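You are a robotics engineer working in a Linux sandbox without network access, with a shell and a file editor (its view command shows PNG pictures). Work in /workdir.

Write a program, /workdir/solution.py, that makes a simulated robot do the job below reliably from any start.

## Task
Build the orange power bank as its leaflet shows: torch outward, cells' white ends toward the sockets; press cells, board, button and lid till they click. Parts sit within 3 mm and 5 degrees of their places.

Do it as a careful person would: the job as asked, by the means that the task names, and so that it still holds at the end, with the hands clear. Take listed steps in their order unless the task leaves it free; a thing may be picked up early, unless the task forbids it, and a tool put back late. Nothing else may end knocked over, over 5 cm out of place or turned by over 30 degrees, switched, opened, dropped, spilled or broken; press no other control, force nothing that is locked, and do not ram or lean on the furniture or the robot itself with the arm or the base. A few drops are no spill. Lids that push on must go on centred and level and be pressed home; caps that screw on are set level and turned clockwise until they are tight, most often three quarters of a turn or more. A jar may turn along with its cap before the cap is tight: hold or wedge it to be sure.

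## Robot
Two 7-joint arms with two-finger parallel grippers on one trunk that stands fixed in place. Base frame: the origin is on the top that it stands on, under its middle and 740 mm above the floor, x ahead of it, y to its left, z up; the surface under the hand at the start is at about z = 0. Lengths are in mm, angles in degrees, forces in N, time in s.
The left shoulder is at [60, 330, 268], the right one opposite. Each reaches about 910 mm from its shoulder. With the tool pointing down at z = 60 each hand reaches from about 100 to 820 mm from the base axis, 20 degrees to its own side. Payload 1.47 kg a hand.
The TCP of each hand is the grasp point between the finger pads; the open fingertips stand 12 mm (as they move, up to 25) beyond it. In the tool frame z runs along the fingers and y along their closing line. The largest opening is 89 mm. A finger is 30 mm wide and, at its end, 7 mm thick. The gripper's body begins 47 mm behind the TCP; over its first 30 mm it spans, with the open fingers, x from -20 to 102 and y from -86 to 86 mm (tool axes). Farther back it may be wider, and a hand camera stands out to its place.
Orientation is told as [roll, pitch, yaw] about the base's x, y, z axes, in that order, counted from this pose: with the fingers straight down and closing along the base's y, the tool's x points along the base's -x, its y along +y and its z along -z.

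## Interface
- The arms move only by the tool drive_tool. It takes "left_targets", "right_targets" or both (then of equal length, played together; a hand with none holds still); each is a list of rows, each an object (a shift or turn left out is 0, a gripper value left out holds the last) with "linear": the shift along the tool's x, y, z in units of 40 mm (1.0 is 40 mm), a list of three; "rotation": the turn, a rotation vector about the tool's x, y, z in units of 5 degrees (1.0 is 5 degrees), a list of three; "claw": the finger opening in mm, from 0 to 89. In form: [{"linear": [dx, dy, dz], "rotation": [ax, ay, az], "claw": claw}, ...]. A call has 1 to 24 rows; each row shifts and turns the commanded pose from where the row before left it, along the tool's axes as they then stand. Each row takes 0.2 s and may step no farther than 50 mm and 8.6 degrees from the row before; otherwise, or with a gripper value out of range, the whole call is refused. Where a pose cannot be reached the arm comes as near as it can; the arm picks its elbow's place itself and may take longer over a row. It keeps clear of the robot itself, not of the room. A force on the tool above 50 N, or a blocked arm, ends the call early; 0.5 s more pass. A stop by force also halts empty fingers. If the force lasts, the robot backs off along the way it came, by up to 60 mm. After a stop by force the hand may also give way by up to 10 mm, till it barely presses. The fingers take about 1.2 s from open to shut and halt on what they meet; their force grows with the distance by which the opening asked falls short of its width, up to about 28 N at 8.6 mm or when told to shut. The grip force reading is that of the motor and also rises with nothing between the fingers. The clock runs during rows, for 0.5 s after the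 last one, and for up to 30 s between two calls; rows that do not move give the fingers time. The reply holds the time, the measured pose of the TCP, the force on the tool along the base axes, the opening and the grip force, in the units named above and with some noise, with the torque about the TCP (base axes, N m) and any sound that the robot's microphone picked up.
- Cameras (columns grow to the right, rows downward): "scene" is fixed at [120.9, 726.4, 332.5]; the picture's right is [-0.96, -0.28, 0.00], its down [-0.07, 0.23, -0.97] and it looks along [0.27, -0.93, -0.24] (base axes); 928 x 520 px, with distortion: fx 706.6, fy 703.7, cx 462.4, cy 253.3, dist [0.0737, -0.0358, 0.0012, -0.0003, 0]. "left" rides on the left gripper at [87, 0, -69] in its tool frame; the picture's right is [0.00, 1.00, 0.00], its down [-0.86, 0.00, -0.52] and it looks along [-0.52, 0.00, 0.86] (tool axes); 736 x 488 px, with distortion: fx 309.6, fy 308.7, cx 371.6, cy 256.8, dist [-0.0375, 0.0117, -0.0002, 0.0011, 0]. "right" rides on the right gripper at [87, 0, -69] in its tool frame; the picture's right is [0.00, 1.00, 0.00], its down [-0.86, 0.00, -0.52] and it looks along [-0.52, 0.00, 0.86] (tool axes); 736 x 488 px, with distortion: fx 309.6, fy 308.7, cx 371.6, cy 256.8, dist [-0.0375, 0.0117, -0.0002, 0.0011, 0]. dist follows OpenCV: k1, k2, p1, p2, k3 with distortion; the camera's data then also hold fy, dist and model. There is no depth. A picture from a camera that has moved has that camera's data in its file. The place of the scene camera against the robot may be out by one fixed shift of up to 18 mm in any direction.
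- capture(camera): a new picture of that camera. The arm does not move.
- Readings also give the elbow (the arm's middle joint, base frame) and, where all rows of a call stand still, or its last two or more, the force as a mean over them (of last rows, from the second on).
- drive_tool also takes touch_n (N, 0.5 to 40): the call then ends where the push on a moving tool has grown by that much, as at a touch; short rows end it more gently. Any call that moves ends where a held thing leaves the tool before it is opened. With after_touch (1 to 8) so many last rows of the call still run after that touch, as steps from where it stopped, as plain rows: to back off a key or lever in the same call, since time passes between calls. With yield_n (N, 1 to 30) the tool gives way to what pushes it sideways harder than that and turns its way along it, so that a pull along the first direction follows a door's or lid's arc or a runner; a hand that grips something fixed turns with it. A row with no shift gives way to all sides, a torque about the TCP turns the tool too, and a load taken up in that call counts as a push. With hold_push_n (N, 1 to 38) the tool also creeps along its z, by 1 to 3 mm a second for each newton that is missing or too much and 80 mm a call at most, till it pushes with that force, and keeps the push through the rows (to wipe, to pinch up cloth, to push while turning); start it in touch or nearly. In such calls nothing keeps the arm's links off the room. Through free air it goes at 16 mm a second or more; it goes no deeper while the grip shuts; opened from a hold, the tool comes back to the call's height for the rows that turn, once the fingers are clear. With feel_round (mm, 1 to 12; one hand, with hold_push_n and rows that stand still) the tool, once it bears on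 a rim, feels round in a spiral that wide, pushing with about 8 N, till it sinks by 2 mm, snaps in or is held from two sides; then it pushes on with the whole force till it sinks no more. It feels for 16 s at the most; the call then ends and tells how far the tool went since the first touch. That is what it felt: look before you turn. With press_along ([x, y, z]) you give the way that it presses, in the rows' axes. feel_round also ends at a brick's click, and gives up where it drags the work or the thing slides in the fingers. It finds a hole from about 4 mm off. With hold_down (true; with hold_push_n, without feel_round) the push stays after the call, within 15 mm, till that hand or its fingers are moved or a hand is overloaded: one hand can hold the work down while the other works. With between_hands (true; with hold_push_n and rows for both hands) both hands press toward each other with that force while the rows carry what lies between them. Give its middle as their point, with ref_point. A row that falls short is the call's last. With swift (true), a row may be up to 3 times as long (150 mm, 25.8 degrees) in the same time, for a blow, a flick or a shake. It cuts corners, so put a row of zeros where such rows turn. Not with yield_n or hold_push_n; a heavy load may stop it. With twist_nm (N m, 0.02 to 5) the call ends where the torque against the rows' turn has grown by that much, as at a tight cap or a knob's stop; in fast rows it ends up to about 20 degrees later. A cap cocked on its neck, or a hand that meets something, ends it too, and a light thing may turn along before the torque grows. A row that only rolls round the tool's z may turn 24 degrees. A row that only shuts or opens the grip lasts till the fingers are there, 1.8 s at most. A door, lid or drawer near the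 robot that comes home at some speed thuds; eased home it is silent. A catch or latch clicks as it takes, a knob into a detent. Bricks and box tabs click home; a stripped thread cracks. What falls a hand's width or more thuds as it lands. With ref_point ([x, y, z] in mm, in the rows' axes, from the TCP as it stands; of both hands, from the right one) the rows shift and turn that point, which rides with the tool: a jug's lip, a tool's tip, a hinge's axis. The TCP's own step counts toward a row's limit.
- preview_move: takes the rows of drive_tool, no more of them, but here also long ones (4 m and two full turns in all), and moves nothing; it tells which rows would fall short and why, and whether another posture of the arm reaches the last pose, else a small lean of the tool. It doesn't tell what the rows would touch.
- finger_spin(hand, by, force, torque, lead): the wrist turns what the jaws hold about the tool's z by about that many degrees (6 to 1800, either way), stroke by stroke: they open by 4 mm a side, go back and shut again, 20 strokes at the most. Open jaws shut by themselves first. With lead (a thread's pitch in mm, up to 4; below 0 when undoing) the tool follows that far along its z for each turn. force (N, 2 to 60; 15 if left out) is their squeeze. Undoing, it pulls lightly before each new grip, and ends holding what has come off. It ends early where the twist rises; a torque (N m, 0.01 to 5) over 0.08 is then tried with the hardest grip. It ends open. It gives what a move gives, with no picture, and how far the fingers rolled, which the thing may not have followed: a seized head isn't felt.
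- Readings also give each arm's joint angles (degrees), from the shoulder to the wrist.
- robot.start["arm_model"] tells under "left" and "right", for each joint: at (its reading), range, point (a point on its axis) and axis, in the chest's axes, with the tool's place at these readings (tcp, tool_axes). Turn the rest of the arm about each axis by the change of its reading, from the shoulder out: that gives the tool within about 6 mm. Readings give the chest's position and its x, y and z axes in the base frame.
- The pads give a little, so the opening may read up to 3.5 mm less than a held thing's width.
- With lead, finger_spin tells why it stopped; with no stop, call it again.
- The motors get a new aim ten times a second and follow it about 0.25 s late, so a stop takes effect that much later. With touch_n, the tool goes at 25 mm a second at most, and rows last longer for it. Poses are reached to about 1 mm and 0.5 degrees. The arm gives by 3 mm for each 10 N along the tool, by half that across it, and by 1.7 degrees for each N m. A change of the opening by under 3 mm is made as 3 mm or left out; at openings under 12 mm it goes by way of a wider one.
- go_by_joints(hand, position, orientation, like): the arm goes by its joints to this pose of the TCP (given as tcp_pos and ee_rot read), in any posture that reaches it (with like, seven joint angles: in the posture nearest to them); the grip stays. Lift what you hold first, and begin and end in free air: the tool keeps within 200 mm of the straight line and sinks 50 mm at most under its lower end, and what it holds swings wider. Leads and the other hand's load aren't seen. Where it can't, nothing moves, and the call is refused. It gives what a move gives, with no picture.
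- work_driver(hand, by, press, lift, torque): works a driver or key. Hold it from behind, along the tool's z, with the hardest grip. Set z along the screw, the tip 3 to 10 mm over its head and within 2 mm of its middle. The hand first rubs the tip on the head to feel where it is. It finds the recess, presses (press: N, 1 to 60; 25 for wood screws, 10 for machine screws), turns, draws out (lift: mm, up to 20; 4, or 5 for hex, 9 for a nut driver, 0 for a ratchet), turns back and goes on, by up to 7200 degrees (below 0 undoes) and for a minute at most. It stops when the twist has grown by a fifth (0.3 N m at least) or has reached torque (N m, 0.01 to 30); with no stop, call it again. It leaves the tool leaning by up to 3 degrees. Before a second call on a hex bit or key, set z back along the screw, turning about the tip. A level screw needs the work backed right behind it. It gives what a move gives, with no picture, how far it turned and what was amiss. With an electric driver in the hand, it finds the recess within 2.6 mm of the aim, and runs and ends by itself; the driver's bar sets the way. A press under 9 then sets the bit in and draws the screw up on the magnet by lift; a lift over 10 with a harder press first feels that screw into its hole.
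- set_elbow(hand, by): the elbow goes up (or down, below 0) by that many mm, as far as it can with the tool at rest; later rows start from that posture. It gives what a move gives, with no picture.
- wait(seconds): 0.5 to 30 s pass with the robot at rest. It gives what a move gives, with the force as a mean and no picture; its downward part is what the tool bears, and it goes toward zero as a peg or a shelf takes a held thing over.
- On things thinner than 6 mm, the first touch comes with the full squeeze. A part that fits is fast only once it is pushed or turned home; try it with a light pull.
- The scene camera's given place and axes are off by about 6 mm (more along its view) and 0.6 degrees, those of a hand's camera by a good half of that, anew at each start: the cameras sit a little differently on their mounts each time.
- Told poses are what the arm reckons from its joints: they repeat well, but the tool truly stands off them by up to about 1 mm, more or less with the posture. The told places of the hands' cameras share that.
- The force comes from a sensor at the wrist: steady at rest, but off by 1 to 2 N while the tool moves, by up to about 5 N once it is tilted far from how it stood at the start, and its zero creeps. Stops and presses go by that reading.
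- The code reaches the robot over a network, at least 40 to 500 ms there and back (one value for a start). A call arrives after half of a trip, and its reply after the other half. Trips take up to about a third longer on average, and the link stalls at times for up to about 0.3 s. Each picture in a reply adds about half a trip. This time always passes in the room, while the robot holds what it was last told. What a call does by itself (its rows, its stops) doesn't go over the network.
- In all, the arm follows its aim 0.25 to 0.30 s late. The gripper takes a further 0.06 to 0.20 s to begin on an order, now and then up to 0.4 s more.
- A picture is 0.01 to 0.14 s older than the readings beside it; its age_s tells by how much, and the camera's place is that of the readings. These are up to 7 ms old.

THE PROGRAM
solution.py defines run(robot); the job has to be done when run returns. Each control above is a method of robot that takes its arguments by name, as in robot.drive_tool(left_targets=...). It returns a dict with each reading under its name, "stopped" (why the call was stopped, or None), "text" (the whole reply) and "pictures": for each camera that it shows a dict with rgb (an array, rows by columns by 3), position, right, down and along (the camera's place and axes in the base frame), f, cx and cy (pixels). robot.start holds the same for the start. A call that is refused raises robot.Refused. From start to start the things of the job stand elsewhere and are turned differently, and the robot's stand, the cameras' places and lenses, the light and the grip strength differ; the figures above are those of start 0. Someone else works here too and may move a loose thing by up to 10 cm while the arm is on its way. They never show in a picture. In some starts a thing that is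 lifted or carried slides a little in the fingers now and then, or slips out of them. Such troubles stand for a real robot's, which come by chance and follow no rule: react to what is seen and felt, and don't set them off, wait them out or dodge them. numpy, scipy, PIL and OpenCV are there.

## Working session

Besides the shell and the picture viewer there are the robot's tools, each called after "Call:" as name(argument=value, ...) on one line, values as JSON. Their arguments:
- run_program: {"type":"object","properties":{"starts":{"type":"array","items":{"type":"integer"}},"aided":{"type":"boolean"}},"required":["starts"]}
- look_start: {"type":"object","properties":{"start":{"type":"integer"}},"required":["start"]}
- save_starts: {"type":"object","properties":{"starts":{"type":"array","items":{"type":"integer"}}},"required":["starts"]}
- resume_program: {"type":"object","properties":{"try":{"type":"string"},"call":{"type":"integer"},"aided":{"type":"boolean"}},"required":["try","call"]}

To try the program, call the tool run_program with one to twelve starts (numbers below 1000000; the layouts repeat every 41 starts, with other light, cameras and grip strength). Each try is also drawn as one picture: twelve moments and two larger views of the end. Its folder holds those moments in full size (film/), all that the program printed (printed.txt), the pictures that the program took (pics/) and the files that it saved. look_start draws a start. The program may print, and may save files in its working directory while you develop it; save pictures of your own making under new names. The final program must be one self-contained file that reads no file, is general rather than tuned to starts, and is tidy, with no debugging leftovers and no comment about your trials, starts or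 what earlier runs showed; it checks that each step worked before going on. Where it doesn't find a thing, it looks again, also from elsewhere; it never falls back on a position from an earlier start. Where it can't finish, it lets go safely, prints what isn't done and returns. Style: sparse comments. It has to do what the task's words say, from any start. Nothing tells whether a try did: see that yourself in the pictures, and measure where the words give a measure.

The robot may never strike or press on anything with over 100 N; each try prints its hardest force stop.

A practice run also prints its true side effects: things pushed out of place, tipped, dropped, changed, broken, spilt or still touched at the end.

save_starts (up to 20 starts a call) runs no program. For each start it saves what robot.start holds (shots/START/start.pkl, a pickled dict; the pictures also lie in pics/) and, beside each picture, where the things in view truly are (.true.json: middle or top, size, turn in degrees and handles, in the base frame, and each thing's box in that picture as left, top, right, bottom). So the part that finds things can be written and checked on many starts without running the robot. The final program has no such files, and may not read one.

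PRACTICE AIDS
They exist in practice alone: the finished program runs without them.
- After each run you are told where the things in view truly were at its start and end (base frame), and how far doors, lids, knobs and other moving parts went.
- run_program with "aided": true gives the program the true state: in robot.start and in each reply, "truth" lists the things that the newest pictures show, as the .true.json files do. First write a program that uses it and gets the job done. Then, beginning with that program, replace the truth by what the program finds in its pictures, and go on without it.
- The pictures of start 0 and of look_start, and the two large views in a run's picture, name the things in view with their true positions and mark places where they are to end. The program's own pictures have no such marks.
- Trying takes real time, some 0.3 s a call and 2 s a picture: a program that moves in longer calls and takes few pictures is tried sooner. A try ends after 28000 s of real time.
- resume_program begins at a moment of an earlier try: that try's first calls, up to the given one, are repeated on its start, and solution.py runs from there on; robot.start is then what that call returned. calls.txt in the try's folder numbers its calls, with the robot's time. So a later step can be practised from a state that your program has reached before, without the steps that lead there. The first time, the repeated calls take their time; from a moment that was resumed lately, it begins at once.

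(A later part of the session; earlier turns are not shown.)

```bash
cd /workdir; sed -n 361,720p src/f_job.py
```

```text
        self.hover(hand, plan.pick.posture, thing.pose @ grasp.pose)
        self.claw(hand, plan.pick.opening)
        seen = False
        try:
            self.sight(hand, thing)
            seen = True
            offset = self.grip(hand, thing, grasp, plan.pick.opening)
        except Missing:
            self.lost[thing.part] = thing.pose
            self.misread.append((thing, 0.06 if seen else 0.2))
            self.fumbles += seen
            raise
        self.fumbles = 0
        self.loose = [t for t in self.loose if t is not thing]
        self.load = Load(hand, thing, grasp, offset, self.width(hand))
        self.line(hand, raised(self.aim[hand], 18), 4)
        self.line(hand, raised(self.aim[hand], HOVER - 18))

    def grip(self, hand, thing, grasp, opening):
        """Shuts the hovering hand on a part and returns the part's pose in the tool's frame."""
        goal = thing.pose @ grasp.pose
        if thing.stray and finger_room(goal, opening, self.around(thing)) < -0.25 * grasp.probe:
            raise Barred("the fingers have no room beside the %s" % thing.part)
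        self.line(hand, raised(goal, 22))
        if not self.line_up(hand, raised(goal, 0.4 * grasp.probe), (3, 0.8 if thing.kind in SLOTS else 2), 5):
            self.barred.append((hand, goal))
            self.line(hand, raised(goal, HOVER))
            raise Missing("the fingers met something on their way to the %s" % thing.part)
        growth = (tip_of(opening) - tip_of(grasp.width)) * goal[2, 2]
        if grasp.probe and self.line(hand, raised(goal, -grasp.probe - growth), 0.8, rest=1, touch_n=3):
            self.note("table", thing.kind, goal, self.pose(hand), self.force(hand))
            self.line(hand, raised(self.aim[hand], growth - 0.2), rest=1)
        offset = inv(self.pose(hand)) @ thing.pose
        offset[1, 3], offset[:3, :3] = inv(grasp.pose)[1, 3], grasp.pose[:3, :3].T
        for _ in range(3):
            if not self.drive(hand, [{"claw": max(grasp.width - SQUEEZE.get(thing.kind, 9), 0)}, {}, {}]):
                break
        self.note("shut", thing.kind, goal, self.pose(hand), (self.width(hand), self.state[hand + "_grasp_force"], self.force(hand)))
        if abs(self.width(hand) - grasp.width + (2 if thing.kind == "pad" else 0.7)) > min(2, 0.5 * grasp.width):
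            self.barred.append((hand, goal))
            self.claw(hand, opening)
            self.line(hand, raised(goal, HOVER))
            raise Missing("the fingers did not close on the %s" % thing.part)
        return offset

    def release(self, opening):
        hand, self.load = self.load.hand, None
        for _ in range(2):
            if not self.drive(hand, [{"claw": float(opening)}, {}, {}]):
                break
        self.line(hand, raised(self.aim[hand], 14), 4)
        self.line(hand, raised(self.aim[hand], HOVER - 14))

    def line_up(self, hand, goal, leeway, touch=4):
        """Comes down to a pose, and again if the joints' friction leaves the tool beside it. Tells whether it came freely."""
        aim = goal
        for tries_left in range(3, -1, -1):
            if self.line(hand, aim, 3, rest=1, touch_n=touch):
                return False
            if (np.abs(self.stray(hand, goal)) < leeway).all() or not tries_left:
                return True
            aim = frame(0.7 * (goal - self.pose(hand))[:3, 3] * [1, 1, 0]) @ aim
            self.line(hand, raised(aim, 4), 4)

    def lower(self, goal, entry, stop):
        """Lowers the load till it touches, or to a height over the goal; a plate feels for its slot. Returns the height."""
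        hand = self.load.hand
        if self.line_up(hand, raised(goal, entry), 0.45):
            self.line(hand, raised(self.aim[hand], stop - entry), 1.2, touch_n=4)
        if self.load.thing.kind in SLOTS and self.pose(hand)[2, 3] > goal[2, 3] + 3.5:
            self.note("feel", self.load.thing.kind, goal, self.pose(hand), 0)
            self.drive(hand, [{}, {}], hold_push_n=6, feel_round=3, press_along=(-UP @ goal[:3, :3]).tolist())
            self.aim[hand] = self.pose(hand)
        self.note("down", self.load.thing.kind, goal, self.pose(hand), stop)
        return self.pose(hand)[2, 3] - goal[2, 3]

    def set_down(self, put):
        load = self.load
        goal = put.pose @ inv(load.offset)
        self.hover(load.hand, put.posture, raised(goal, put.lift))
        self.line(load.hand, raised(goal, 22))
        self.lower(goal, 14, put.lift or -4)
        if load.thing.kind == "shell":
            self.shell.pose = put.pose
        else:
            self.loose.append(load.thing.put_at(put.pose))
        self.release(max(load.grasp.width + 8, 14))

    def put_back(self):
        """Sets the load down where it came from, or else on a free spot."""
        load = self.load
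        self.rise(load.hand)
        for poses in itertools.islice(itertools.chain([[load.thing.pose]] * (not load.thing.stray), self.free_spots(load.thing)), 20):
            places = [(pose, 0) for pose in poses]
            put = self.reach_place(load.hand, places, load.thing, inv(load.offset), load.grasp.width, self.joints(load.hand))
            if put.posture is not None:
                with contextlib.suppress(Barred):
                    return self.set_down(put)
        raise Trouble("the %s cannot be set down" % load.thing.kind)

    def relay(self, things, stand=False):
        """Brings one of these parts to a spot where it is easier to take, standing it up if asked. Tells whether it could."""
        first = things[0]
        for poses in itertools.islice(self.free_spots(first), 0, 60, 3):
            poses = [pose @ first.standing() for pose in poses] if stand else poses
            plan = self.plan(things, [(pose, 0) for pose in poses if self.is_easy(first.put_at(pose))], direct=stand)
            self.note("plan", "relay" + " up" * stand, plan)
            if plan.hand:
                self.take(plan)
                self.set_down(plan.put)
                return True
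        return False

    def shift_shell(self):
        """Moves the shell, as little as will do, to where all its seats can be reached."""
        moves = itertools.product(range(-140, 141, 20), range(-140, 141, 20), range(-90, 91, 15))
        moves = sorted(moves, key=lambda move: np.hypot(*move[:2]) + 1.5 * abs(move[2]))[1:]
        for gap, (dx, dy, turn) in itertools.product((28, 13), moves):
            pose = frame((dx, dy, 0)) @ self.shell.pose @ flat(0, 0, 0, turn)
            if self.is_free(self.shell, pose, gap) and self.is_handy(pose, 45):
                plan = self.plan([self.shell], [(pose, 0)])
                self.note("plan", "shell %d %d %d" % (dx, dy, turn), plan)
                if plan.hand:
                    self.take(plan)
                    self.set_down(plan.put)
                    return True
        return False

    def shove(self, thing):
        """Pushes a part toward free room with the shut fingers, so that a standing plate falls over. Tells whether it could."""
        things, corners, standing = self.around(thing), apply(thing.pose, thing.shape.corners), thing.kind in SLOTS
        x, y, z = (corners.min(0) + corners.max(0)) / 2
        for far, turn in itertools.product((22, 38, 55), (0, 180, 90, 270, 45, 135, 225, 315)[:2 if standing else None]):
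            way = flat(x, y, 2 * z - 7 if standing else max(z - 1.5, 0.5), yaw_of(thing.pose) + turn)
            start, push = way @ flat(apply(inv(way), corners)[:, 0].min() - 12, 0, 0, 90), way[:3, 0] * far
            if not self.is_free(thing, frame(push) @ thing.pose, 10):
                continue
            tool = self.point_at(start, [grasp for grasp in POINTING if all(
                finger_room(frame(part * push + UP) @ start @ grasp.pose, 0, things) > 1 for part in (0, 0.5, 1))])
            if tool is not None:
                hand = self.hand
                self.line(hand, raised(tool, 25))
                if self.line(hand, tool, 2, rest=1, touch_n=3):
                    self.line(hand, raised(self.aim[hand], 1))
                self.line(hand, frame(push + 3 * unit(push)) @ self.aim[hand], 2.5, touch_n=8)
                self.line(hand, frame(-5 * unit(push)) @ self.aim[hand], 3)
                self.line(hand, raised(self.aim[hand], HOVER), 8)
                self.lost[thing.part] = frame(push) @ thing.pose
                return True
        return False

    def fetch(self, kind, seat):
        for _ in range(7):
            things = [thing for thing in self.loose if thing.part == kind]
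            in_the_way = [thing for thing in things if beneath(self.shell, apply(thing.pose, thing.shape.points[::5]), 0).any()]
            things = in_the_way or things
            if not things:
                raise Missing("no %s is to be seen" % kind)
            first = things[0]
            slotted = first.kind in SLOTS and any(beneath(t, first.pose[None, :3, 3], 0)[0] for t in (self.shell, *self.rests.values()))
            if first.kind in SLOTS and first.stray and not slotted and self.shove(first):
                raise Missing("the %s had to be laid over to show which way is up" % kind)
            if first.stray and self.fumbles > 2 and not slotted and self.shove(first):
                self.fumbles = 0
                raise Missing("the %s had to be pushed clear" % kind)
            if first.kind in FALLEN:
                moved = (not first.stray and self.relay(things, stand=True)) or self.relay(things)
            elif kind == "lid" and in_the_way and first.stray and self.relay(things):
                raise Missing("the lid has lain on the pads")
            elif kind == "pad" and tilt_of(first.pose) > 6 and self.relay(things):
                moved = True
            else:
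                plan = self.plan(things, self.seats(kind, seat))
                self.note("plan", kind, plan)
                if plan.hand:
                    return self.take(plan)
                moved = self.relay(things) if self.is_handy(self.shell.pose) else self.shift_shell()
            if not moved:
                if not slotted and self.shove(first):
                    raise Missing("the %s had to be pushed clear" % kind)
                break
        self.barred.clear()
        raise Missing("the %s cannot be brought to its place" % kind)

    def insert(self, kind, seat):
        load, manner = self.load, MANNERS[kind]
        if load.thing.kind != kind or not load.grasp.direct:
            raise Stuck("the %s was on its way to the table" % load.thing.part)
        hand = load.hand
        put = self.reach_place(hand, self.seats(kind, seat), load.thing, inv(load.offset), load.grasp.width, self.joints(hand))
        if put.posture is None:
            raise Stuck("the %s cannot be put in as it is held" % kind)
        seat = inv(self.shell.pose) @ put.pose
        self.hover(hand, put.posture, raised(put.pose @ inv(load.offset), put.lift))
        for i, nudge in enumerate(manner.nudges):
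            if i % 3 == 0 or kind == "lid":
                self.line(hand, raised(self.shell.pose @ seat @ inv(load.offset), HOVER), 8)
                shots = self.side_looks(hand, LID_VIEWS, 2) if kind == "lid" else []
                shot = self.look(hand)
                self.sight_load(shot)
                self.sight_shell(shots + [shot], 2.5)
            if kind != "lid":
                self.line(hand, raised(self.shell.pose @ seat @ inv(load.offset), 24 if kind == "cell" else 17), 8)
                self.sight_shell([self.look(hand)], 2.5 if i else 1)
            goal = self.shell.pose @ seat @ flat(*nudge) @ inv(load.offset)
            lift = min(least_lift(kind, goal, put.opening, self.around()), put.lift + 4) if kind == "cell" else put.lift
            entry = max(lift, manner.entry) + 2.5
            height = self.lower(goal, entry, lift or -1.5 * (kind != "pad"))
            if kind in SLOTS:
                if -1.7 < height < manner.proud and abs(self.stray(hand, goal)[1]) < 4.3:
                    self.line(hand, raised(self.aim[hand], 1))
                    return self.release(put.opening)
            elif height < max(manner.proud, lift + 1.2) or (kind == "cell" and i > 4 and height < entry):
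                return self.release(put.opening)
            self.line(hand, raised(self.aim[hand], max(entry - height, 0) + 3), 4)
        raise Stuck("the %s does not go into its place" % kind)

    def check(self, kind, seat):
        """Looks whether the part sits in its place."""
        hand = self.hand
        self.claw(hand, 30 if kind in SLOTS else 60)
        shot = self.look(hand)
        if kind != "lid":
            self.sight_shell([shot], 0.6 if kind == "pad" else 2.5, [Thing(kind, self.shell.pose @ seat)])
        views = [(shot.among([self.shell] + self.built()), SHAPES[kind])]
        place, turns = self.shell.pose @ seat, {"cell": (0.02, 1, 1.5), "button": (0.02, 0.02, 0.02)}.get(kind, (1, 1, 1.5))
        pose, share = fit(views, place, np.r_[2, 2, 0.7, turns])
        self.note("check", kind, place, pose, share)
        self.note("paint", kind, Pattern([Thing(kind, np.eye(4))]).match([views[0][0]], pose))
        if share < 0.45:
            self.lost[kind] = place
            raise Missing("the %s is not in its place" % kind)
        if norm((pose - place)[:2, 3]) > MANNERS[kind].leeway or abs(wrap(yaw_of(pose) - yaw_of(place))) > 3.5:
            self.loose.append(Thing(kind, level(pose), kind not in SLOTS))
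            raise Barred("the %s lies askew" % kind)

    def unhook(self, seat, tool):
        """Wipes the fingertips in over both ends of a cell's bay, so that an end that lies on a rib drops in."""
        for side in SIDES:
            start, end = (frame(self.shell.pose[:3, :3] @ (side * x, 0, 4)) @ tool for x in (53, 39))
            self.line(self.hand, raised(tool, 16))
            if self.open_line(self.hand, start):
                self.line(self.hand, raised(start, 12))
                if not self.line(self.hand, start, 2, touch_n=3):
                    self.line(self.hand, end, 1.5, touch_n=6)
                self.line(self.hand, raised(self.aim[self.hand], 12), 4)
        self.line(self.hand, raised(tool, HOVER))
        self.check("cell", seat)

    def point_at(self, spot, grasps):
        """Brings a shut hand over a spot, held in the easiest of these ways, and returns the tool's pose on the spot."""
        options = [(*self.posture(hand, spot @ grasp.pose, 0, self.joints(hand)), hand, grasp) for hand in HANDS for grasp in grasps]
        for _, posture, hand, grasp in sorted((o for o in options if o[1] is not None), key=lambda o: o[0] + o[3].price):
            with contextlib.suppress(Barred):
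                self.make_ready(hand, 0)
                self.hover(hand, posture, spot @ grasp.pose)
                return spot @ grasp.pose
        return None

    def poise(self, spot):
        """Readies a shut hand for pressing on a spot of the shell and returns the tool's pose there."""
        for tool in (spot @ grasp.pose for grasp in POINTING):
            if norm(untwist(inv(self.aim[self.hand]) @ tool)[3:]) < 30 and self.open_line(self.hand, raised(tool, 20), tool, raised(tool, HOVER)):
                self.claw(self.hand, 0)
                return tool
        tool, before = self.point_at(spot, POINTING), self.shell.pose
        if tool is None:
            raise Trouble("no hand reaches the spot to be pressed")
        self.sight_shell([self.look(self.hand)], 2.5)
        return self.shell.pose @ inv(before) @ tool

    def press(self, kind, seat):
        """Presses a part with the shut fingers till it clicks."""
        clicks = self.clicks_before
        for spot in PRESS_SPOTS.get(kind, ()):
            if self.clicks > clicks:
                return
            goal = self.poise(self.shell.pose @ seat @ frame(spot))
            hand = self.hand
            self.line(hand, raised(goal, 20))
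            if not self.line(hand, raised(goal, 10), 4, touch_n=3):
                self.line(hand, raised(goal, -3), 1.2, touch_n=3)
            self.note("touch", kind, goal, self.pose(hand), self.force(hand))
            height = self.pose(hand)[2, 3] - goal[2, 3]
            if kind == "cell" and spot[0] == 0 and height > 2.5:
                self.unhook(seat, goal)
                continue
            if kind != "cell" and height > 4.5:
                self.line(hand, raised(goal, HOVER), 8)
                break
            for _ in range(16):
                force = self.force(hand)
                if self.clicks > clicks or force[2] > 45 or self.pose(hand)[2, 3] < goal[2, 3] - 4.5:
                    break
                aside = ((goal - self.pose(hand))[:3, 3] + 0.15 * force) * [1, 1, 0]
                self.line(hand, frame(0.5 * aside - min(2.5, (49 - force[2]) / 3.5) * UP) @ self.aim[hand], 1.3, rest=1)
            self.note("pressed", kind, goal, self.pose(hand), (self.force(hand), self.clicks - clicks))
            self.line(hand, raised(goal, 6), 4)
            self.line(hand, raised(goal, HOVER))
        if kind in PRESS_SPOTS and self.clicks == clicks:
            upturned = kind == "button" and kind in self.lost
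            self.loose.append(Thing("upturned button" if upturned else kind, self.shell.pose @ seat, True))
            raise Barred("the %s does not click" % kind)

    def fallen_home(self):
        """Whether a part that is due lies in a seat already; that step is then brought forward."""
        for (i, (kind, seat)), thing in itertools.product(enumerate(self.todo), self.loose):
            off = inv(self.shell.pose @ seat) @ thing.pose
            askew = abs(wrap(yaw_of(off), {"pad": 180, "button": 1}.get(kind, 360)))
            if (kind == thing.kind == self.todo[0][0] != "lid" and norm(off[:2, 3]) < MANNERS[kind].leeway
                    and off[2, 3] < MANNERS[kind].proud and askew < 4):
                self.todo.insert(0, self.todo.pop(i))
                self.loose.remove(thing)
                return True
        return False

    def advance(self, trouble):
        """Fits the next part, after making up for the last trouble."""
        if isinstance(trouble, Stuck):
            self.put_back()
        at_home = False
        if self.stale:
            self.survey()
            at_home = not self.load and self.fallen_home()
        if not (self.fitted or self.load or at_home or self.is_handy(self.shell.pose)):
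            self.shift_shell()
        if not (self.load or at_home) and self.todo[0][0] == "cell" and self.wanted()["cell"] % 2 == 0:
            self.order_lanes()
        kind, seat = self.todo[0]
        if at_home:
            tool = self.poise(self.shell.pose @ seat @ frame((0, 0, 10)))
            self.line(self.hand, raised(tool, HOVER))
        else:
            if not self.load:
                self.fetch(kind, seat)
            self.clicks_before = self.clicks
            self.insert(kind, seat)
        self.check(kind, seat)
        self.press(kind, seat)
        self.fitted.append(Thing(*self.todo.pop(0)))
        self.clicks_before = self.clicks

    def build(self):
        trouble, setbacks = None, collections.Counter()
        while self.todo:
            try:
                self.advance(trouble)
                trouble = None
            except (Barred, Missing, Slipped, Stuck) as error:
                trouble = error
                self.note("again", trouble)
                self.stale |= not isinstance(error, Barred)
                setbacks[len(self.todo)] += 1 if isinstance(error, Barred) else 2
                if setbacks[len(self.todo)] > 36:
                    raise
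                if isinstance(error, Slipped):
                    self.lost[error.part] = error.pose
                    self.read(self.robot.wait(seconds=1.5))
        self.travel(self.hand, PARKED[self.hand])
```

```bash
cd /workdir; cat src/e_find.py
```

```text
# ---------------------------------------------------------------- finding

def level_grid(z, x, y, step):
    return np.stack(np.meshgrid(np.arange(*x, step), np.arange(*y, step), [z], indexing="ij"), -1)[:, :, 0]


def beneath(thing, points, margin):
    """Whether points lie straight over or under a thing, grown by the margin."""
    points = apply(inv(thing.pose), np.asarray(points) * [1, 1, 0] - 20 * UP)
    return thing.shape.hides(1e5 * thing.pose[2, :3], points, margin)


def contrast(a, b, paint):
    return ramp(norm(a - b) / (np.minimum(a, b).mean(-1) + 40), *((0.05, 0.14) if paint == "foam" else (0.12, 0.3)))


def on_plane(shot, z, x, y, step):
    """Points of a level grid and the colours seen there."""
    points = level_grid(z, x, y, step)
    seen = shot.shows(points.reshape(-1, 3)).reshape(points.shape[:2])
    return points, shot.colours(shot.pixels(points)) * seen[..., None]


def evenly_lit(shot):
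    """A copy of the picture, scaled by how bright the mat shows in it."""
    shot, colours = copy.copy(shot), shot.rgb[::4, ::4]
    mat = colours[likeness(colours, "mat") > 0.8]
    if len(mat) > 300:
        shot.rgb = shot.rgb * np.float32(90 / np.median(mat.mean(1)))
    return shot


def mat_corner(shots):
    """The far right corner of the work mat."""
    mat = 0
    for shot in shots:
        points, colours = on_plane(shot, 0, (100, 640), (-1000, 100), 3)
        mat = np.maximum(mat, likeness(colours, "mat"))
    labels, _ = ndimage.label(ndimage.binary_opening(mat > 0.5, iterations=2))
    found = points[(labels > 0) & (np.bincount(labels.ravel())[labels] > 600)]
    if not len(found):
        raise Trouble("the work mat is not to be seen")
    return np.percentile(found[:, 0], 99.5), np.percentile(found[:, 1], 0.3)


PATCHES = {
    "shell": [("orange", (-84, 84, 12), (-17, 17, 3), 7)],
    "lid": [("orange", (-84, 40, 8), (-17, 17, 3), 15), ("black", (60.5, 65.5, 2), (-2.5, 2.5, 2), 15)],
    "torch plate": [("chalk", (0, 0, 1), (-16, 16, 4), z) for z in (14, 18)],
    "contact plate": [("blue", (0, 0, 1), (-16, 16, 4), z) for z in (14, 18)],
    "socket plate": [("soot", (0, 0, 1), (-16, 16, 4), z) for z in (14, 18)],
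    "cell": [("green", (-27, 16, 6), (-4, 4, 2), 3), ("white", (25, 29, 2), (-4, 4, 2), 3)],
    "board": [("red", (-13, -3, 2), (-16, -7, 2), 1.5), ("red", (-3, -3, 1), (-16, 16, 4), 1.5), ("grey", (4, 11, 2), (-9, 9, 2), 8)],
    "button": [("yellow", (-3, 3, 2), (-3, 3, 2), z) for z in (4, 11)],
    "pad": [("foam", (-26, 26, 4), (-14, 14, 3), 3)],
    "lying torch plate": [("chalk", (-7, 7, 3), (s * 9, s * 17, 2), 2.5) for s in SIDES] + [("yellow", (1.5, 4.5, 2), (-1.5, 1.5, 2), 2.5)],
    "prone torch plate": [("chalk", (-7, 7, 3), (-17, 17, 7), 2.5)],
    "lying contact plate": [("blue", (-8, -5, 2), (-17, 17, 5), 2.5), ("blue", (-1, 7, 3), (-3, 3, 2), 2.5)],
    "lying socket plate": [("soot", (x, x, 1), (-17, 17, 5), 2.5) for x in (-8, -5, 7.5)],
    "prone board": [("red", (-11, 13, 5), (-16, 16, 5), 8.2)],
    "lying button": [("yellow", (-4, 4, 3), (-3, 3, 2), 8)],
    "cell rest": [("white", (-22, 22, 3), (-65, 65, 5), 4)],
    "pad rest": [("grey", (-28, 28, 4), (-45, 45, 6), 8)],
}


class Pattern:
    """What a thing, with others on it, shows from above: painted spots, and spots astride its outline."""

    def __init__(self, things):
        self.spots, self.paints = np.zeros((0, 3)), np.zeros(0, str)
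        for thing in things:
            bare = ~beneath(thing, self.spots, 1.0)
            rows = [(paint, (x, y, z)) for paint, xs, ys, z in PATCHES[thing.kind] for x in np.linspace(*xs) for y in np.linspace(*ys)]
            self.spots = np.vstack([self.spots[bare], apply(thing.pose, [p for _, p in rows])])
            self.paints = np.r_[self.paints[bare], [paint for paint, _ in rows]]
        counts = np.array([np.sum(self.paints == paint) for paint in self.paints])
        self.weights = counts ** -0.6 / np.sum(counts ** -0.6)
        self.paint = PATCHES[things[0].kind][0][0]
        corners = apply(things[0].pose, things[0].shape.corners)
        low, high = corners.min(0), corners.max(0)
        self.half, middle = (high - low)[:2] / 2, (high + low)[:2] / 2
        ways = [(u, s) for s in SIDES for u in (-0.7, -0.25, 0.25, 0.7)]
        ways = np.array(ways + [way[::-1] for way in ways])
        outward = np.where(np.abs(ways) == 1, ways, 0)
        edge = middle + ways * self.half
        self.top = np.median(self.spots[self.paints == self.paint, 2])
        self.hub_paint = self.paints[np.argmin(norm(self.spots[:, :2] - middle))]
        self.hub_top = np.median(self.spots[self.paints == self.hub_paint, 2])
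        self.rim = np.vstack([np.c_[edge + outward * out, np.full(len(edge), z)]
                              for out, z in ((-np.minimum(3, self.half), self.top), (4, high[2]), (4, low[2]))])

    def painted(self, colours):
        """How well each spot's colour goes with its paint."""
        out = np.zeros(colours.shape[:-1])
        for paint in set(self.paints):
            out[..., self.paints == paint] = likeness(colours[..., self.paints == paint, :], paint)
        return out

    def match(self, shots, pose):
        points = apply(pose, self.spots)
        weights = np.array([self.weights * shot.shows(points) for shot in shots])
        painted = self.painted(np.array([shot.colours(shot.pixels(points)[None])[0] for shot in shots]))
        return (weights * painted).sum() / (weights.sum() + 0.03)


def lens_glow(shots, pose):
    """How yellow the torch plate's outer face shows where its lens belongs."""
    spots = apply(pose, [(-1.6, y, z) for y in (-2, 2) for z in (12, 15)])
    colours = [shot.colours(shot.pixels(spots)[None])[0].mean(0) for shot in shots if apply(inv(pose), shot.camera[:3, 3])[0] < -20]
    return max([((r + g) / 2 - b) / (r + g + b + 30) for r, g, b in colours], default=0.05)


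class Chart:
    """Pictures from well above the table, searched for the things of the job."""

    def __init__(self, shots, room):
        self.shots, self.room = [evenly_lit(shot) for shot in shots], room
        self.x, self.y = (30, room.front + 25), (room.mat_right - 70, room.mat_right + 700)
        self.open, self.grounds = [], []
        for shot in self.shots:
            self.open.append(ndimage.binary_erosion(on_plane(shot, 10, self.x, self.y, 5)[1].any(2), iterations=2, border_value=1))
            small = cv2.resize(np.minimum(shot.rgb, 255).astype(np.uint8), None, fx=0.25, fy=0.25, interpolation=cv2.INTER_AREA)
            self.grounds.append(cv2.resize(cv2.medianBlur(small, 41), tuple(shot.size.tolist())).astype(np.float32))

    def views(self, points):
        """For each picture: the points' colours, the ground's colours there, and how much they count."""
        i, j = (np.clip(np.rint((points[..., k] - span[0]) / 5), 0, self.open[0].shape[k] - 1).astype(int) for k, span in enumerate((self.x, self.y)))
        for shot, clear, ground in zip(self.shots, self.open, self.grounds):
            uv = shot.pixels(points).astype(np.float32)
            yield shot.colours(uv), sample(ground, uv), clear[i, j] * (350 / norm(points - shot.camera[:3, 3])) ** 4

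    def shade(self, pose):
        points = apply(pose, level_grid(0, (-18, 19), (-3, 4), 3))
        sums = np.sum([((colours.mean(-1) * weight).sum(), weight.sum()) for colours, _, weight in self.views(points)], 0)
        return sums[0] / (sums[1] + 1e-3)

    def gap(self):
        """The middle of the largest patch of the table that no picture shows well, if there is one."""
        points = level_grid(10, (70, self.room.front), self.room.mat_right + np.array([-20, 640]), 10)
        blank = sum(weight for _, _, weight in self.views(points)) < 0.25
        for thing in FIXTURES:
            blank &= norm(points[..., :2] - thing.pose[:2, 3]) > 110
        depth = ndimage.distance_transform_edt(blank)
        return points[np.unravel_index(np.argmax(depth), depth.shape)][:2] if depth.max() > 2 else None

    def seeds(self, pattern, step):
        points = level_grid(pattern.hub_top, self.x, self.y, step)
        votes, total = 0, 1e-3
        for colours, ground, weight in self.views(points):
            votes = votes + weight * likeness(colours, pattern.hub_paint) * contrast(colours, ground, pattern.hub_paint)
            total = total + weight
        near = ndimage.binary_dilation(votes / total > 0.45, iterations=1 + int(0.5 * pattern.half.min() / step))
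        return points[near]

    def scores(self, pattern, places):
        """How well a pattern goes with the pictures at each (x, y, yaw)."""
        n = len(pattern.spots)
        points = np.vstack([pattern.spots, pattern.rim]) @ np.swapaxes(turn_about(2, places[:, 2]), 1, 2) + (places * [1, 1, 0])[:, None]
        sums = np.zeros((4, len(places)))
        for colours, _, weight in self.views(points.astype(np.float32)):
            painted = pattern.painted(colours[:, :n])
            inner, *outer = np.split(colours[:, n:], 3, 1)
            edged = np.maximum(*(contrast(inner, o, pattern.paint) for o in outer)) * np.maximum(likeness(inner, pattern.paint), 0.5)
            w, v = weight[:, :n] * pattern.weights, np.min(np.split(weight[:, n:], 3, 1), 0) / edged.shape[1]
            sums += [(w * painted).sum(1), w.sum(1), (v * edged).sum(1), v.sum(1)]
        return sums[0] / (sums[1] + 0.03) * sums[2] / (sums[3] + 0.03)

    def candidates(self, pattern, count, others, supports=None, near=None):
        """The best few poses for a pattern, apart from each other and from other things, with their scores."""
        def remoteness(places):
            return 0 if near is None else np.minimum(norm(places[:, :2] - near), 250) / 1200

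        step = np.clip(pattern.half.min() / 3.5, 2, 6)
        turn = min(45, np.degrees(2 * step / pattern.half.max()))
        seeds = self.seeds(pattern, step)
        for thing in others:
            seeds = seeds[~beneath(thing, seeds, 0.5 * pattern.half.min() + 2)]
        if supports:
            seeds = seeds[np.any([beneath(thing, seeds, pattern.half.max()) for thing in supports], 0)]
        places = np.array([(x, y, yaw) for x, y, _ in seeds for yaw in np.arange(0, 360, turn)]).reshape(-1, 3)
        scores = np.concatenate([self.scores(pattern, places[i:i + 4000]) for i in range(0, len(places), 4000)] + [[]]) - remoteness(places)
        nearby = np.array(list(itertools.product((0, -1, 1, -2, 2), repeat=3))) * [step, step, turn] / 4
        found = []
        while len(found) < count and len(scores) and scores.max() > 0.2:
            tries = places[np.argmax(scores)] + nearby
            finer = self.scores(pattern, tries) - remoteness(tries)
            x, y, yaw = tries[np.argmax(finer)]
            found.append((finer.max(), flat(x, y, 0, yaw)))
            inside = np.abs(apply(inv(found[-1][1]), places * [1, 1, 0])[:, :2])
            scores[(inside < pattern.half + max(0.7 * pattern.half.min(), 6)).all(1)] = 0
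        return found

    def measure(self, kind, guess, cover=(), doubt=3):
        sigma = (doubt, doubt, 0.25 if kind == "cell" else 0.1, 0.02, 0.02, {"button": 0.02, "cell": 4}.get(kind, doubt))
        blinds = [Thing(thing.kind, guess @ thing.pose) for thing in cover]
        return fit([(shot.among(blinds), SHAPES[kind]) for shot in self.shots], guess, sigma)

    def find(self, kind, stance, others, count=1, cover=(), least=0.42):
        """Up to so many things of a kind that stand in this way; cover gives parts that stand on or by it."""
        pattern = Pattern([Thing(kind, stance)] + [Thing(thing.kind, stance @ thing.pose) for thing in cover])
        found = []
        for score, place in self.candidates(pattern, count + 1, others) if count else ():
            guesses = [place @ stance @ turn for turn in [np.eye(4)] + MISTAKES.get(kind, [])]
            pose, share = max((self.measure(kind, guess, cover) for guess in guesses), key=lambda f: f[1])
            self.note("find", kind, score, share, pose)
            if score > least and share > max(least, 0.42):
                found.append((score + share, Thing(kind, pose)))
        return [thing for _, thing in sorted(found, key=lambda f: -f[0])[:count]]

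    def confirm(self, kind, guess):
        """The thing, if it is about there."""
        pose, share = self.measure(kind, guess)
        score = self.scores(Pattern([Thing(kind, flat(0, 0, pose[2, 3]))]), np.array([[*pose[:2, 3], yaw_of(pose)]]))[0]
        self.note("confirm", kind, score, share, pose)
        return [Thing(kind, pose)] if score > 0.3 and share > 0.35 else []

    def follow(self, thing):
        """The pose of a rest that may have been pushed a little."""
        fits = [self.measure(thing.kind, thing.pose)]
        if fits[0][1] < 0.6:
            fits += [self.measure(thing.kind, thing.pose @ flat(x, y), doubt=6) for x, y in itertools.product((0, -14, 14, -28, 28), repeat=2)]
        pose, share = max(fits, key=lambda f: f[1])
        self.note("confirm", thing.kind, fits[0][1], share, pose)
        return pose if share > 0.6 else thing.pose

    def settle(self, thing, others):
        """Fits a guessed thing to the pictures and tells how well it suits them."""
        views = [(shot, thing.shape) for shot in self.shots]
        for shift in (3, 1.5):
            thing.pose, share = fit(views, thing.pose, thing.play(shift, shift if thing.stray else 0.3, 1.3 * shift))
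        pattern = Pattern([Thing(thing.kind, np.eye(4))])
        free = np.all([t.shape.distance(apply(inv(t.pose) @ thing.pose, pattern.spots)) > -0.5 for t in others], 0)
        return share * pattern.match(self.shots, thing.pose) * free.mean()

    def hunt(self, part, last, things, wrong, slots=()):
        """A part that may lie anyhow, also on other things, or stand in one of these slots; wrong are (thing, doubt) for earlier finds."""
        def rated(thing, bonus=0.0):
            merit = self.settle(thing, things)
            doubt = sum(weight for t, weight in wrong if t.kind == thing.kind and norm((thing.pose - t.pose)[:2, 3]) < 8)
            doubt += 0.2 * (thing.pose[0, 3] > self.room.front) + norm((thing.pose - last)[:2, 3]) / 2500
            self.note("hunt", thing.kind, bonus, merit, thing.pose)
            return [(merit + bonus - doubt, merit, thing)] * int(merit > 0.25)

        guesses, alike = [], FIXTURES + [thing for thing in things if thing.part == part]
        for kind in [part] + [kind for kind in FALLEN if FALLEN[kind].part == part and kind in PATCHES]:
            stances = [(z, flat(0, 0, z + RESTING.get(kind, 0))) for z in ((0, 4, 12) if kind in SLOTS else (0, 6, 12, 20))]
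            for z, stance in stances + [(0, ON_END)] * (kind in SLOTS):
                found = self.candidates(Pattern([Thing(kind, stance)]), 3, alike if z else FIXTURES + things, things if z > 4 else None, last[:2, 3])
                guesses += [(score, Thing(kind, place @ stance, kind not in SLOTS or z > 4)) for score, place in found]
        found = [f for pose in slots for y in (-4, 4) for f in rated(Thing(part, pose @ flat(0, y)), 0.12)]
        found += [f for _, thing in sorted(guesses, key=lambda guess: -guess[0])[:12] for f in rated(thing)]
        for _, merit, thing in sorted(found, key=lambda f: -f[0])[:1]:
            if merit < 0.7 and thing.kind not in SLOTS:
                found += [f for pose in leanings(thing) for f in rated(Thing(thing.kind, pose, True), -0.04)]
        return [Thing(thing.kind, thing.pose, True) for _, _, thing in sorted(found, key=lambda f: -f[0])[:1]]


def leanings(thing):
    """Poses in which a thing leans steeply, with its top about where it is now."""
    top = np.array([0, 0, thing.shape.corners[:, 2].max()])
    for axis, side in itertools.product((0,) if thing.kind == "lid" else (1,) if thing.part in ("cell", "button") else (0, 1), SIDES):
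        pose = flat(*apply(thing.pose, top), yaw_of(thing.pose)) @ frame(rot=turn_about(axis, 28 * side)) @ frame(-top)
        yield raised(pose, max(0, -apply(pose, thing.shape.corners)[:, 2].min()))


def find_as_laid_out(chart, fitted, wanted, rests):
    """The shell and the loose parts among those wanted. Brings the rests, kept by their kind, up to date."""
    shells = chart.find("shell", flat(0, 0), FIXTURES, cover=fitted, least=0.6 - 0.025 * len(fitted))
    loose = chart.find("lid", flat(0, 0), FIXTURES + shells, wanted["lid"], least=0.5)

    def taken(*kinds):
        return FIXTURES + shells + loose + [rests[kind] for kind in kinds if kind in rests]

    rests.update((thing.kind, thing) for thing in chart.find("cell rest", flat(0, 0), taken(), least=0.7))
    loose += chart.find("cell", flat(0, 0, CELL_RADIUS + 1), taken(), wanted["cell"])
    plates = [kind for kind in RACK if wanted[kind]]
    for kind in [kind for kind in ("contact plate", "socket plate") if kind in plates][:1]:
        beside = [Thing(k, inv(RACK[kind]) @ RACK[k]) for k in plates if k != kind]
        for plate in chart.find(kind, flat(0, 0, 4), taken(), cover=beside):
            turned = not beside and "plate rest" in rests and rests["plate rest"].pose[:2, 0] @ plate.pose[:2, 0] < 0
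            rests["plate rest"] = Thing("plate rest", plate.pose @ flat(0, 0, 0, 180 * turned) @ inv(RACK[kind]))
    for kind in plates if "plate rest" in rests else ():
        loose += chart.confirm(kind, rests["plate rest"].pose @ RACK[kind])
    for board in chart.find("board", flat(0, 0, 13), taken("plate rest"), wanted["board"]):
        rests["board rest"] = Thing("board rest", board.pose @ flat(-0.8, 0, -13))
        loose.append(board)
    loose += chart.find("button", flat(0, 0), taken("plate rest"), wanted["button"])
    for rest in chart.find("pad rest", flat(0, 0), taken("plate rest", "cell rest", "board rest"), min(wanted["pad"], 1), least=0.35):
        rests["pad rest"] = rest
        for pad in (rest.pose @ flat(0, 31 * s, 13) for s in SIDES):
            if chart.shade(raised(pad, 3)) < 0.89 * chart.shade(raised(rest.pose, 3)):
                loose.append(Thing("pad", chart.measure("pad", pad)[0]))
    return shells, loose
```

```bash
cd /workdir; cat dev/clr.py; cat dev/off.py; cat dev/dev.py; cat mk.sh; grep -n "leant" runs/050_start6/*.txt | cut -c1-400; ls runs/050_start6
```

```text
exec(open('/workdir/dev/lib.py').read())
import os
import re,pickle,glob
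for d in sorted(sum((glob.glob('runs/%s_*'%a) for a in sys.argv[2:]),[])):
    if not os.path.exists(d+'/meta.pkl'): continue
    M=pickle.load(open(d+'/meta.pkl','rb')); room=Room(M[max(M)]['room']); last=''; out=[]
    for l in open(d+'/log.txt'):
        if l.startswith('>>'): last=l.split()[2]
        m=re.match(r'#(\d+) (\w+) (left|right).* q=(\[.*?\])',l)
        if m:
            q=np.array(eval(m[4])); c=room.clearance(m[3],q,None)[0]
            if c<float(sys.argv[1]):
                P,r,k=body(m[3],q); w=(P[0,:,1]-r-room.wall-14*(k<6))[k>1].min()
                out.append('%s%s:%s:%.0f%s'%(m[1],m[3][0],last,c,'W' if abs(w-c)<.1 else ''))
    if out: print(d[5:],*out[:14])
exec(open('/workdir/dev/lib.py').read())
for f in ('b_arms','e_find','f_job'): exec(open(f'/workdir/src/{f}.py').read())
def offline(run,n):
    m=pickle.load(open('/workdir/runs/%s/meta.pkl'%run,'rb')); m=m[max(k for k in m if k<=n)]
    B=Builder.__new__(Builder); things=[Thing(*t) for t in m['things']]; i=[t.kind for t in things].index('shell'); B.shell=things[i]
    B.fitted=[Thing(*s) for s in STEPS[:len(things)-i-1]]; B.loose=[t for t in things[:i] if 'rest' not in t.kind and t.kind not in('mast','arm base')]; B.rests={t.kind:t for t in things[:i] if 'rest' in t.kind}
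    B.todo=STEPS[len(B.fitted):]; B.barred=[]; B.hand=m['hand']; B.load=None; B.note=lambda *a:None
    B.state={h+'_joint angles':PARKED[h] for h in HANDS}
    if 'room' in m: B.room=Room(m['room'])
    else: S=shots_of(run); B.room=Room(np.array(mat_corner([shot_from(*S[k]) for k in S if S[k][1]['opening']<5][:3]))-[5,0])
    return B
import pickle, time, traceback
np.set_printoptions(precision=2,suppress=True,linewidth=200)
SKIP=('head pan','left_','right_','clock','chest','left joints','right joints','hardest','stops so','taken')
class Spy:
    def __init__(s,r): s.r=r; s.start=r.start; s.Refused=r.Refused; s.n=0; s.out=open('log.txt','w'); s.truth=r.start.get('truth',[])
    def __getattr__(s,n):
        f=getattr(s.r,n)
        def g(**k):
            try: o=f(**k)
            except s.Refused as e:
                s.out.write(f'REFUSED {n} {k} {e}\n'); raise
            s.n+=1
            if n=='capture': s.truth=o.get('truth',[])
            h=k.get('hand') or ('left' if 'left_targets' in k else 'right' if 'right_targets' in k else None)
            extra=[l for l in o['text'].split('\n') if not l.startswith(SKIP)]
            line=f"#{s.n} {n} {h} {({a:b for a,b in k.items() if 'targets' not in a and a not in ('hand','position','orientation','like')})}"
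            if h and 'clock' in o and n!='preview_move': line+=f" t={o['clock']} p={o[h+'_tcp_pos']} r={o[h+'_ee_rot']} F={o[h+'_ft_force']} M={o[h+'_moment']} w={o[h+'_width']} g={o[h+'_grasp_force']} q={o[h+'_joint angles']}"
            if 'like' in k: line+=f" dq={np.abs(np.array(k['like'])-o[h+'_joint angles']).max():.1f} like={np.round(k['like'],1).tolist()}"
            line+=f' {extra}' if extra else ''
            s.out.write(line+'\n'); s.out.flush()
            odd=[e for e in extra if not any(w in e for w in ('as much as was asked','every row is in reach','heard: snap'))]
            if odd and n!='capture': s.out.write(f'ODD #{s.n} {n} {h} {odd}\n')
            return o
        return g
NAMES={'bank shell':'shell','bank lid':'lid','torch plate':'torch plate','contact plate':'contact plate','socket plate':'socket plate','battery cell':'cell','red power board':'board','push button':'button','grey foam pad':'pad','cell rest':'cell rest','plate rest':'plate rest','board rest':'board rest','pad rest':'pad rest'}
def true_things(truth):
    out=[]
    for t in truth:
        k=[v for n,v in NAMES.items() if n in t['name']]
        if k: out.append((Thing(k[0],flat(*t['centre'][:2],t['centre'][2]+.25 if k[0]=='cell' else t['foot_top_z'][0],t['yaw'])),t['tilt']))
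    return out
class Dev(Builder):
    def __init__(s,robot):
        global mat_corner
        keep=mat_corner
        if not robot.start.get('pictures') or len(robot.start['pictures'])<2:
            mat_corner=lambda shots:(511,-420); robot.start['pictures']={h:dict(rgb=np.zeros((4,4,3)),right=(1,0,0),down=(0,1,0),along=(0,0,1),f=1,cx=0,cy=0) for h in HANDS}
        super().__init__(Spy(robot)); mat_corner=keep; s.meta={}; s.t0=time.time(); Chart.note=lambda c,*a:s.note(*a)
    def say(s,*a):
        s.robot.out.write('>> #%d '%s.robot.n+' '.join(str(x) for x in a)+'\n'); s.robot.out.flush()
    def read(s,reply):
        load=s.load
        try: super().read(reply)
        finally:
            if load:
                tool=s.pose(load.hand); T=[t for t in reply.get('truth',[]) if any(n in t['name'] and v==load.thing.part for n,v in NAMES.items())]
                if T:
                    t=min(T,key=lambda t:norm(np.array(t['centre'])-tool[:3,3])); v=np.r_[apply(inv(tool),t['centre']),0*t['tilt']]
                    if not hasattr(load,'v'): load.v=v
                    if norm(v-load.v)>2.1 and norm((v-load.v)[:3])<40: s.say('SLIDE',load.thing.kind,v-load.v,'w',s.width(load.hand)); load.v=v
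    def look(s,hand):
        sh=super().look(hand); sh.n=s.robot.n
        s.meta[s.robot.n]=dict(room=(s.room.front,s.room.mat_right),hand=hand,tcp=s.pose(hand)[:3,3],opening=s.width(hand),mount=s.mount.get(hand),truth=s.robot.truth,
            things=[(t.kind,t.pose) for t in (s.around() if s.shell else [])],load=s.load and (s.load.thing.kind,s.load.offset),fits=[])
        return sh
    def note(s,what,kind,a=None,b=None,c=None):
        if what in('find','confirm','hunt'): s.robot.out.write('   %s %s %.2f %.2f %s\n'%(what,kind,a,b,c[:3,3])); return
        if what=='plan':
            s.say(what,kind,*((a.hand,'cost %.0f price %.0f'%(a.cost,a.grasp.price),a.thing.pose[:2,3],'lift',a.put.lift) if a.hand else ('none',))); return
        if not isinstance(a,np.ndarray): s.say(what,kind,*[np.round(x,2) if isinstance(x,float) else x for x in (a,b,c) if x is not None]); return
        tr=''
        if what in('sight','shell','load','check'):
            s.meta[max(s.meta)]['fits'].append((what,kind or 'shell',a,b))
            T=[t for t in true_things(s.robot.truth) if t[0].kind==(FALLEN[kind].part if kind in FALLEN else kind or 'shell')]
            if T:
                t,tilt=min(T,key=lambda t:norm(t[0].pose[:3,3]-b[:3,3])); tr='| true-fit %s %.0f tilt %s'%((t.pose[:3,3]-b[:3,3]).round(1),wrap(yaw_of(t.pose)-yaw_of(b)),tilt)
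        s.say(what,kind,untwist(inv(a)@b),np.round(c,2) if isinstance(c,float) else c,tr)
    until=None
    def advance(s,trouble):
        if s.until and len(s.fitted)>=s.until: raise Trouble('until')
        if not trouble and s.shell:
            pickle.dump((s.mount,s.hand,[[(t.kind,t.pose) for t in L] for L in (s.loose,s.rests.values(),s.fitted,[s.shell])],(s.room.front,s.room.mat_right)),open('state%d.pkl'%len(s.fitted),'wb'))
            s.say('==== STEP',len(s.fitted),s.todo[0][0],'real %.0fs'%(time.time()-s.t0))
        super().advance(trouble)
    drops=()
    def take(s,plan):
        super().take(plan); i=len(s.fitted)
        if i in s.drops and plan.thing.kind!='shell':
            s.drops=[d for d in s.drops if d!=i]; h=plan.hand; u=s.dice.uniform()
            if u<0.3: s.line(h,raised(s.aim[h],-s.dice.uniform(0,15))); how='pick'
            else:
                q0=s.joints(h); way=find_way(s.room,h,q0,plan.put.posture,s.joints(other(h)),s.bulk(h),s.dice); f=min(1,(u-0.3)/0.6)*(len(way)-1); k=min(int(f),len(way)-2)
                s.travel(h,way[k]+(f-k)*(way[k+1]-way[k])); how='way %.2f'%(f/(len(way)-1))
            load,s.load=s.load,None; s.drive(h,[{'claw':plan.grasp.width+5},{},{},{},{}]); P=s.pose(h)
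            T=[t for t in s.state.get('truth',[]) if any(n in t['name'] and v==load.thing.part for n,v in NAMES.items())]
            t=min(T,key=lambda t:norm(np.array(t['centre'])-P[:3,3]),default=None)
            s.say('DROP',load.thing.kind,how,P[:3,3].round(),t and (t['centre'],t['tilt']))
            raise Slipped(load.thing.part,P@load.offset)
    def restore(s,f):
        s.mount,s.hand,L,c=pickle.loads(bytes.fromhex(EMBED)); s.loose,s.rests,s.fitted,(s.shell,)=[[Thing(*t) for t in l] for l in L]; s.room=Room(c); s.rests={t.kind:t for t in s.rests}
        s.todo=[st for st in STEPS if not any(t.kind==st[0] and norm((t.pose-st[1])[:3,3])<1 for t in s.fitted)]; s.stale=False
    def finish(s):
        pickle.dump(s.meta,open('meta.pkl','wb'))
def attempt(B,state=None,drops=(),seed=0,until=None):
    B.drops=drops; B.dice=np.random.default_rng(seed+int(abs(B.state['left_tcp_pos'][0]*10)))
    try:
        if state: B.restore(state)
        B.until=until
        B.build()
        print('DONE')
    except Trouble as e: print('TROUBLE',e)
    except Exception: print(traceback.format_exc()[-900:])
    finally: B.finish()
def from_meta(B):
    m=pickle.loads(bytes.fromhex(EMBED)); h=m['hand']; B.mount[h]=m['mount']; B.hand=h
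    things=[Thing(*t) for t in m['things']]; i=[t.kind for t in things].index('shell'); B.shell=things[i]
    for w,k,a,b in m['fits']:
        if w=='shell': B.shell.pose=level(b)
    B.fitted=[Thing(*s) for s in STEPS[:len(things)-i-1]]; B.loose=[t for t in things[:i] if 'rest' not in t.kind and t.kind not in('mast','arm base')]; B.rests={t.kind:t for t in things[:i] if 'rest' in t.kind}
    if m['load']:
        k,off=m['load']; B.load=Load(h,Thing(k,B.pose(h)@off),min(grasps_of(k),key=lambda g:norm(untwist(g.pose@off))),off,B.width(h))
    return h
def extra(B): return [l for l in B.state['text'].split('\n') if not l.startswith(SKIP)]
cat src/a_kin.py src/b_arms.py src/c_see.py src/d_parts.py src/e_find.py src/f_job.py dev/dev.py $2 > solution.py
printf 'def run(robot):\n    %s\n' "$1" >> solution.py
python3 -m py_compile solution.py
runs/050_start6/log.txt:729:#541 drive_tool right {} t=807.5 p=[240.2, -248.3, 69.2] r=[-0.1, 57.0, -48.9] F=[-0.7, -0.4, -0.5] M=[0.09, -0.03, -0.13] w=24.1 g=0.1 q=[18.8, 46.5, -37.9, 134.0, -133.1, -79.8, -16.1] ['the right wrist leant on something, up to 43 N', 'stopped in row 3 (right hand): the arm was blocked; the commanded pose is now the measured one']
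runs/050_start6/log.txt:730:ODD #541 drive_tool right ['the right wrist leant on something, up to 43 N', 'stopped in row 3 (right hand): the arm was blocked; the commanded pose is now the measured one']
calls.txt
film
film.png
log.txt
meta.pkl
pics
printed.txt
solution.py
state1.pkl
state10.pkl
state11.pkl
state2.pkl
state3.pkl
state4.pkl
state5.pkl
state6.pkl
state7.pkl
state8.pkl
state9.pkl
```

```bash
cd /workdir; grep -l "leant" runs/*/calls.txt runs/*/printed.txt 2>/dev/null | head -40; ls runs | tail -20; df -h /workdir | tail -1
```

```text
runs/006_start0/printed.txt
runs/010_start18/printed.txt
047_start7
048_start41
048_start43
048_start44
048_start49
048_start5
048_start50
048_start54
048_start55
049_start3
049_start44
049_start50
049_start6
049_start7
050_start3
050_start44
050_start50
050_start6
050_start7
050_start9
/dev/vda        252G  6.5G   75G   9% /
```

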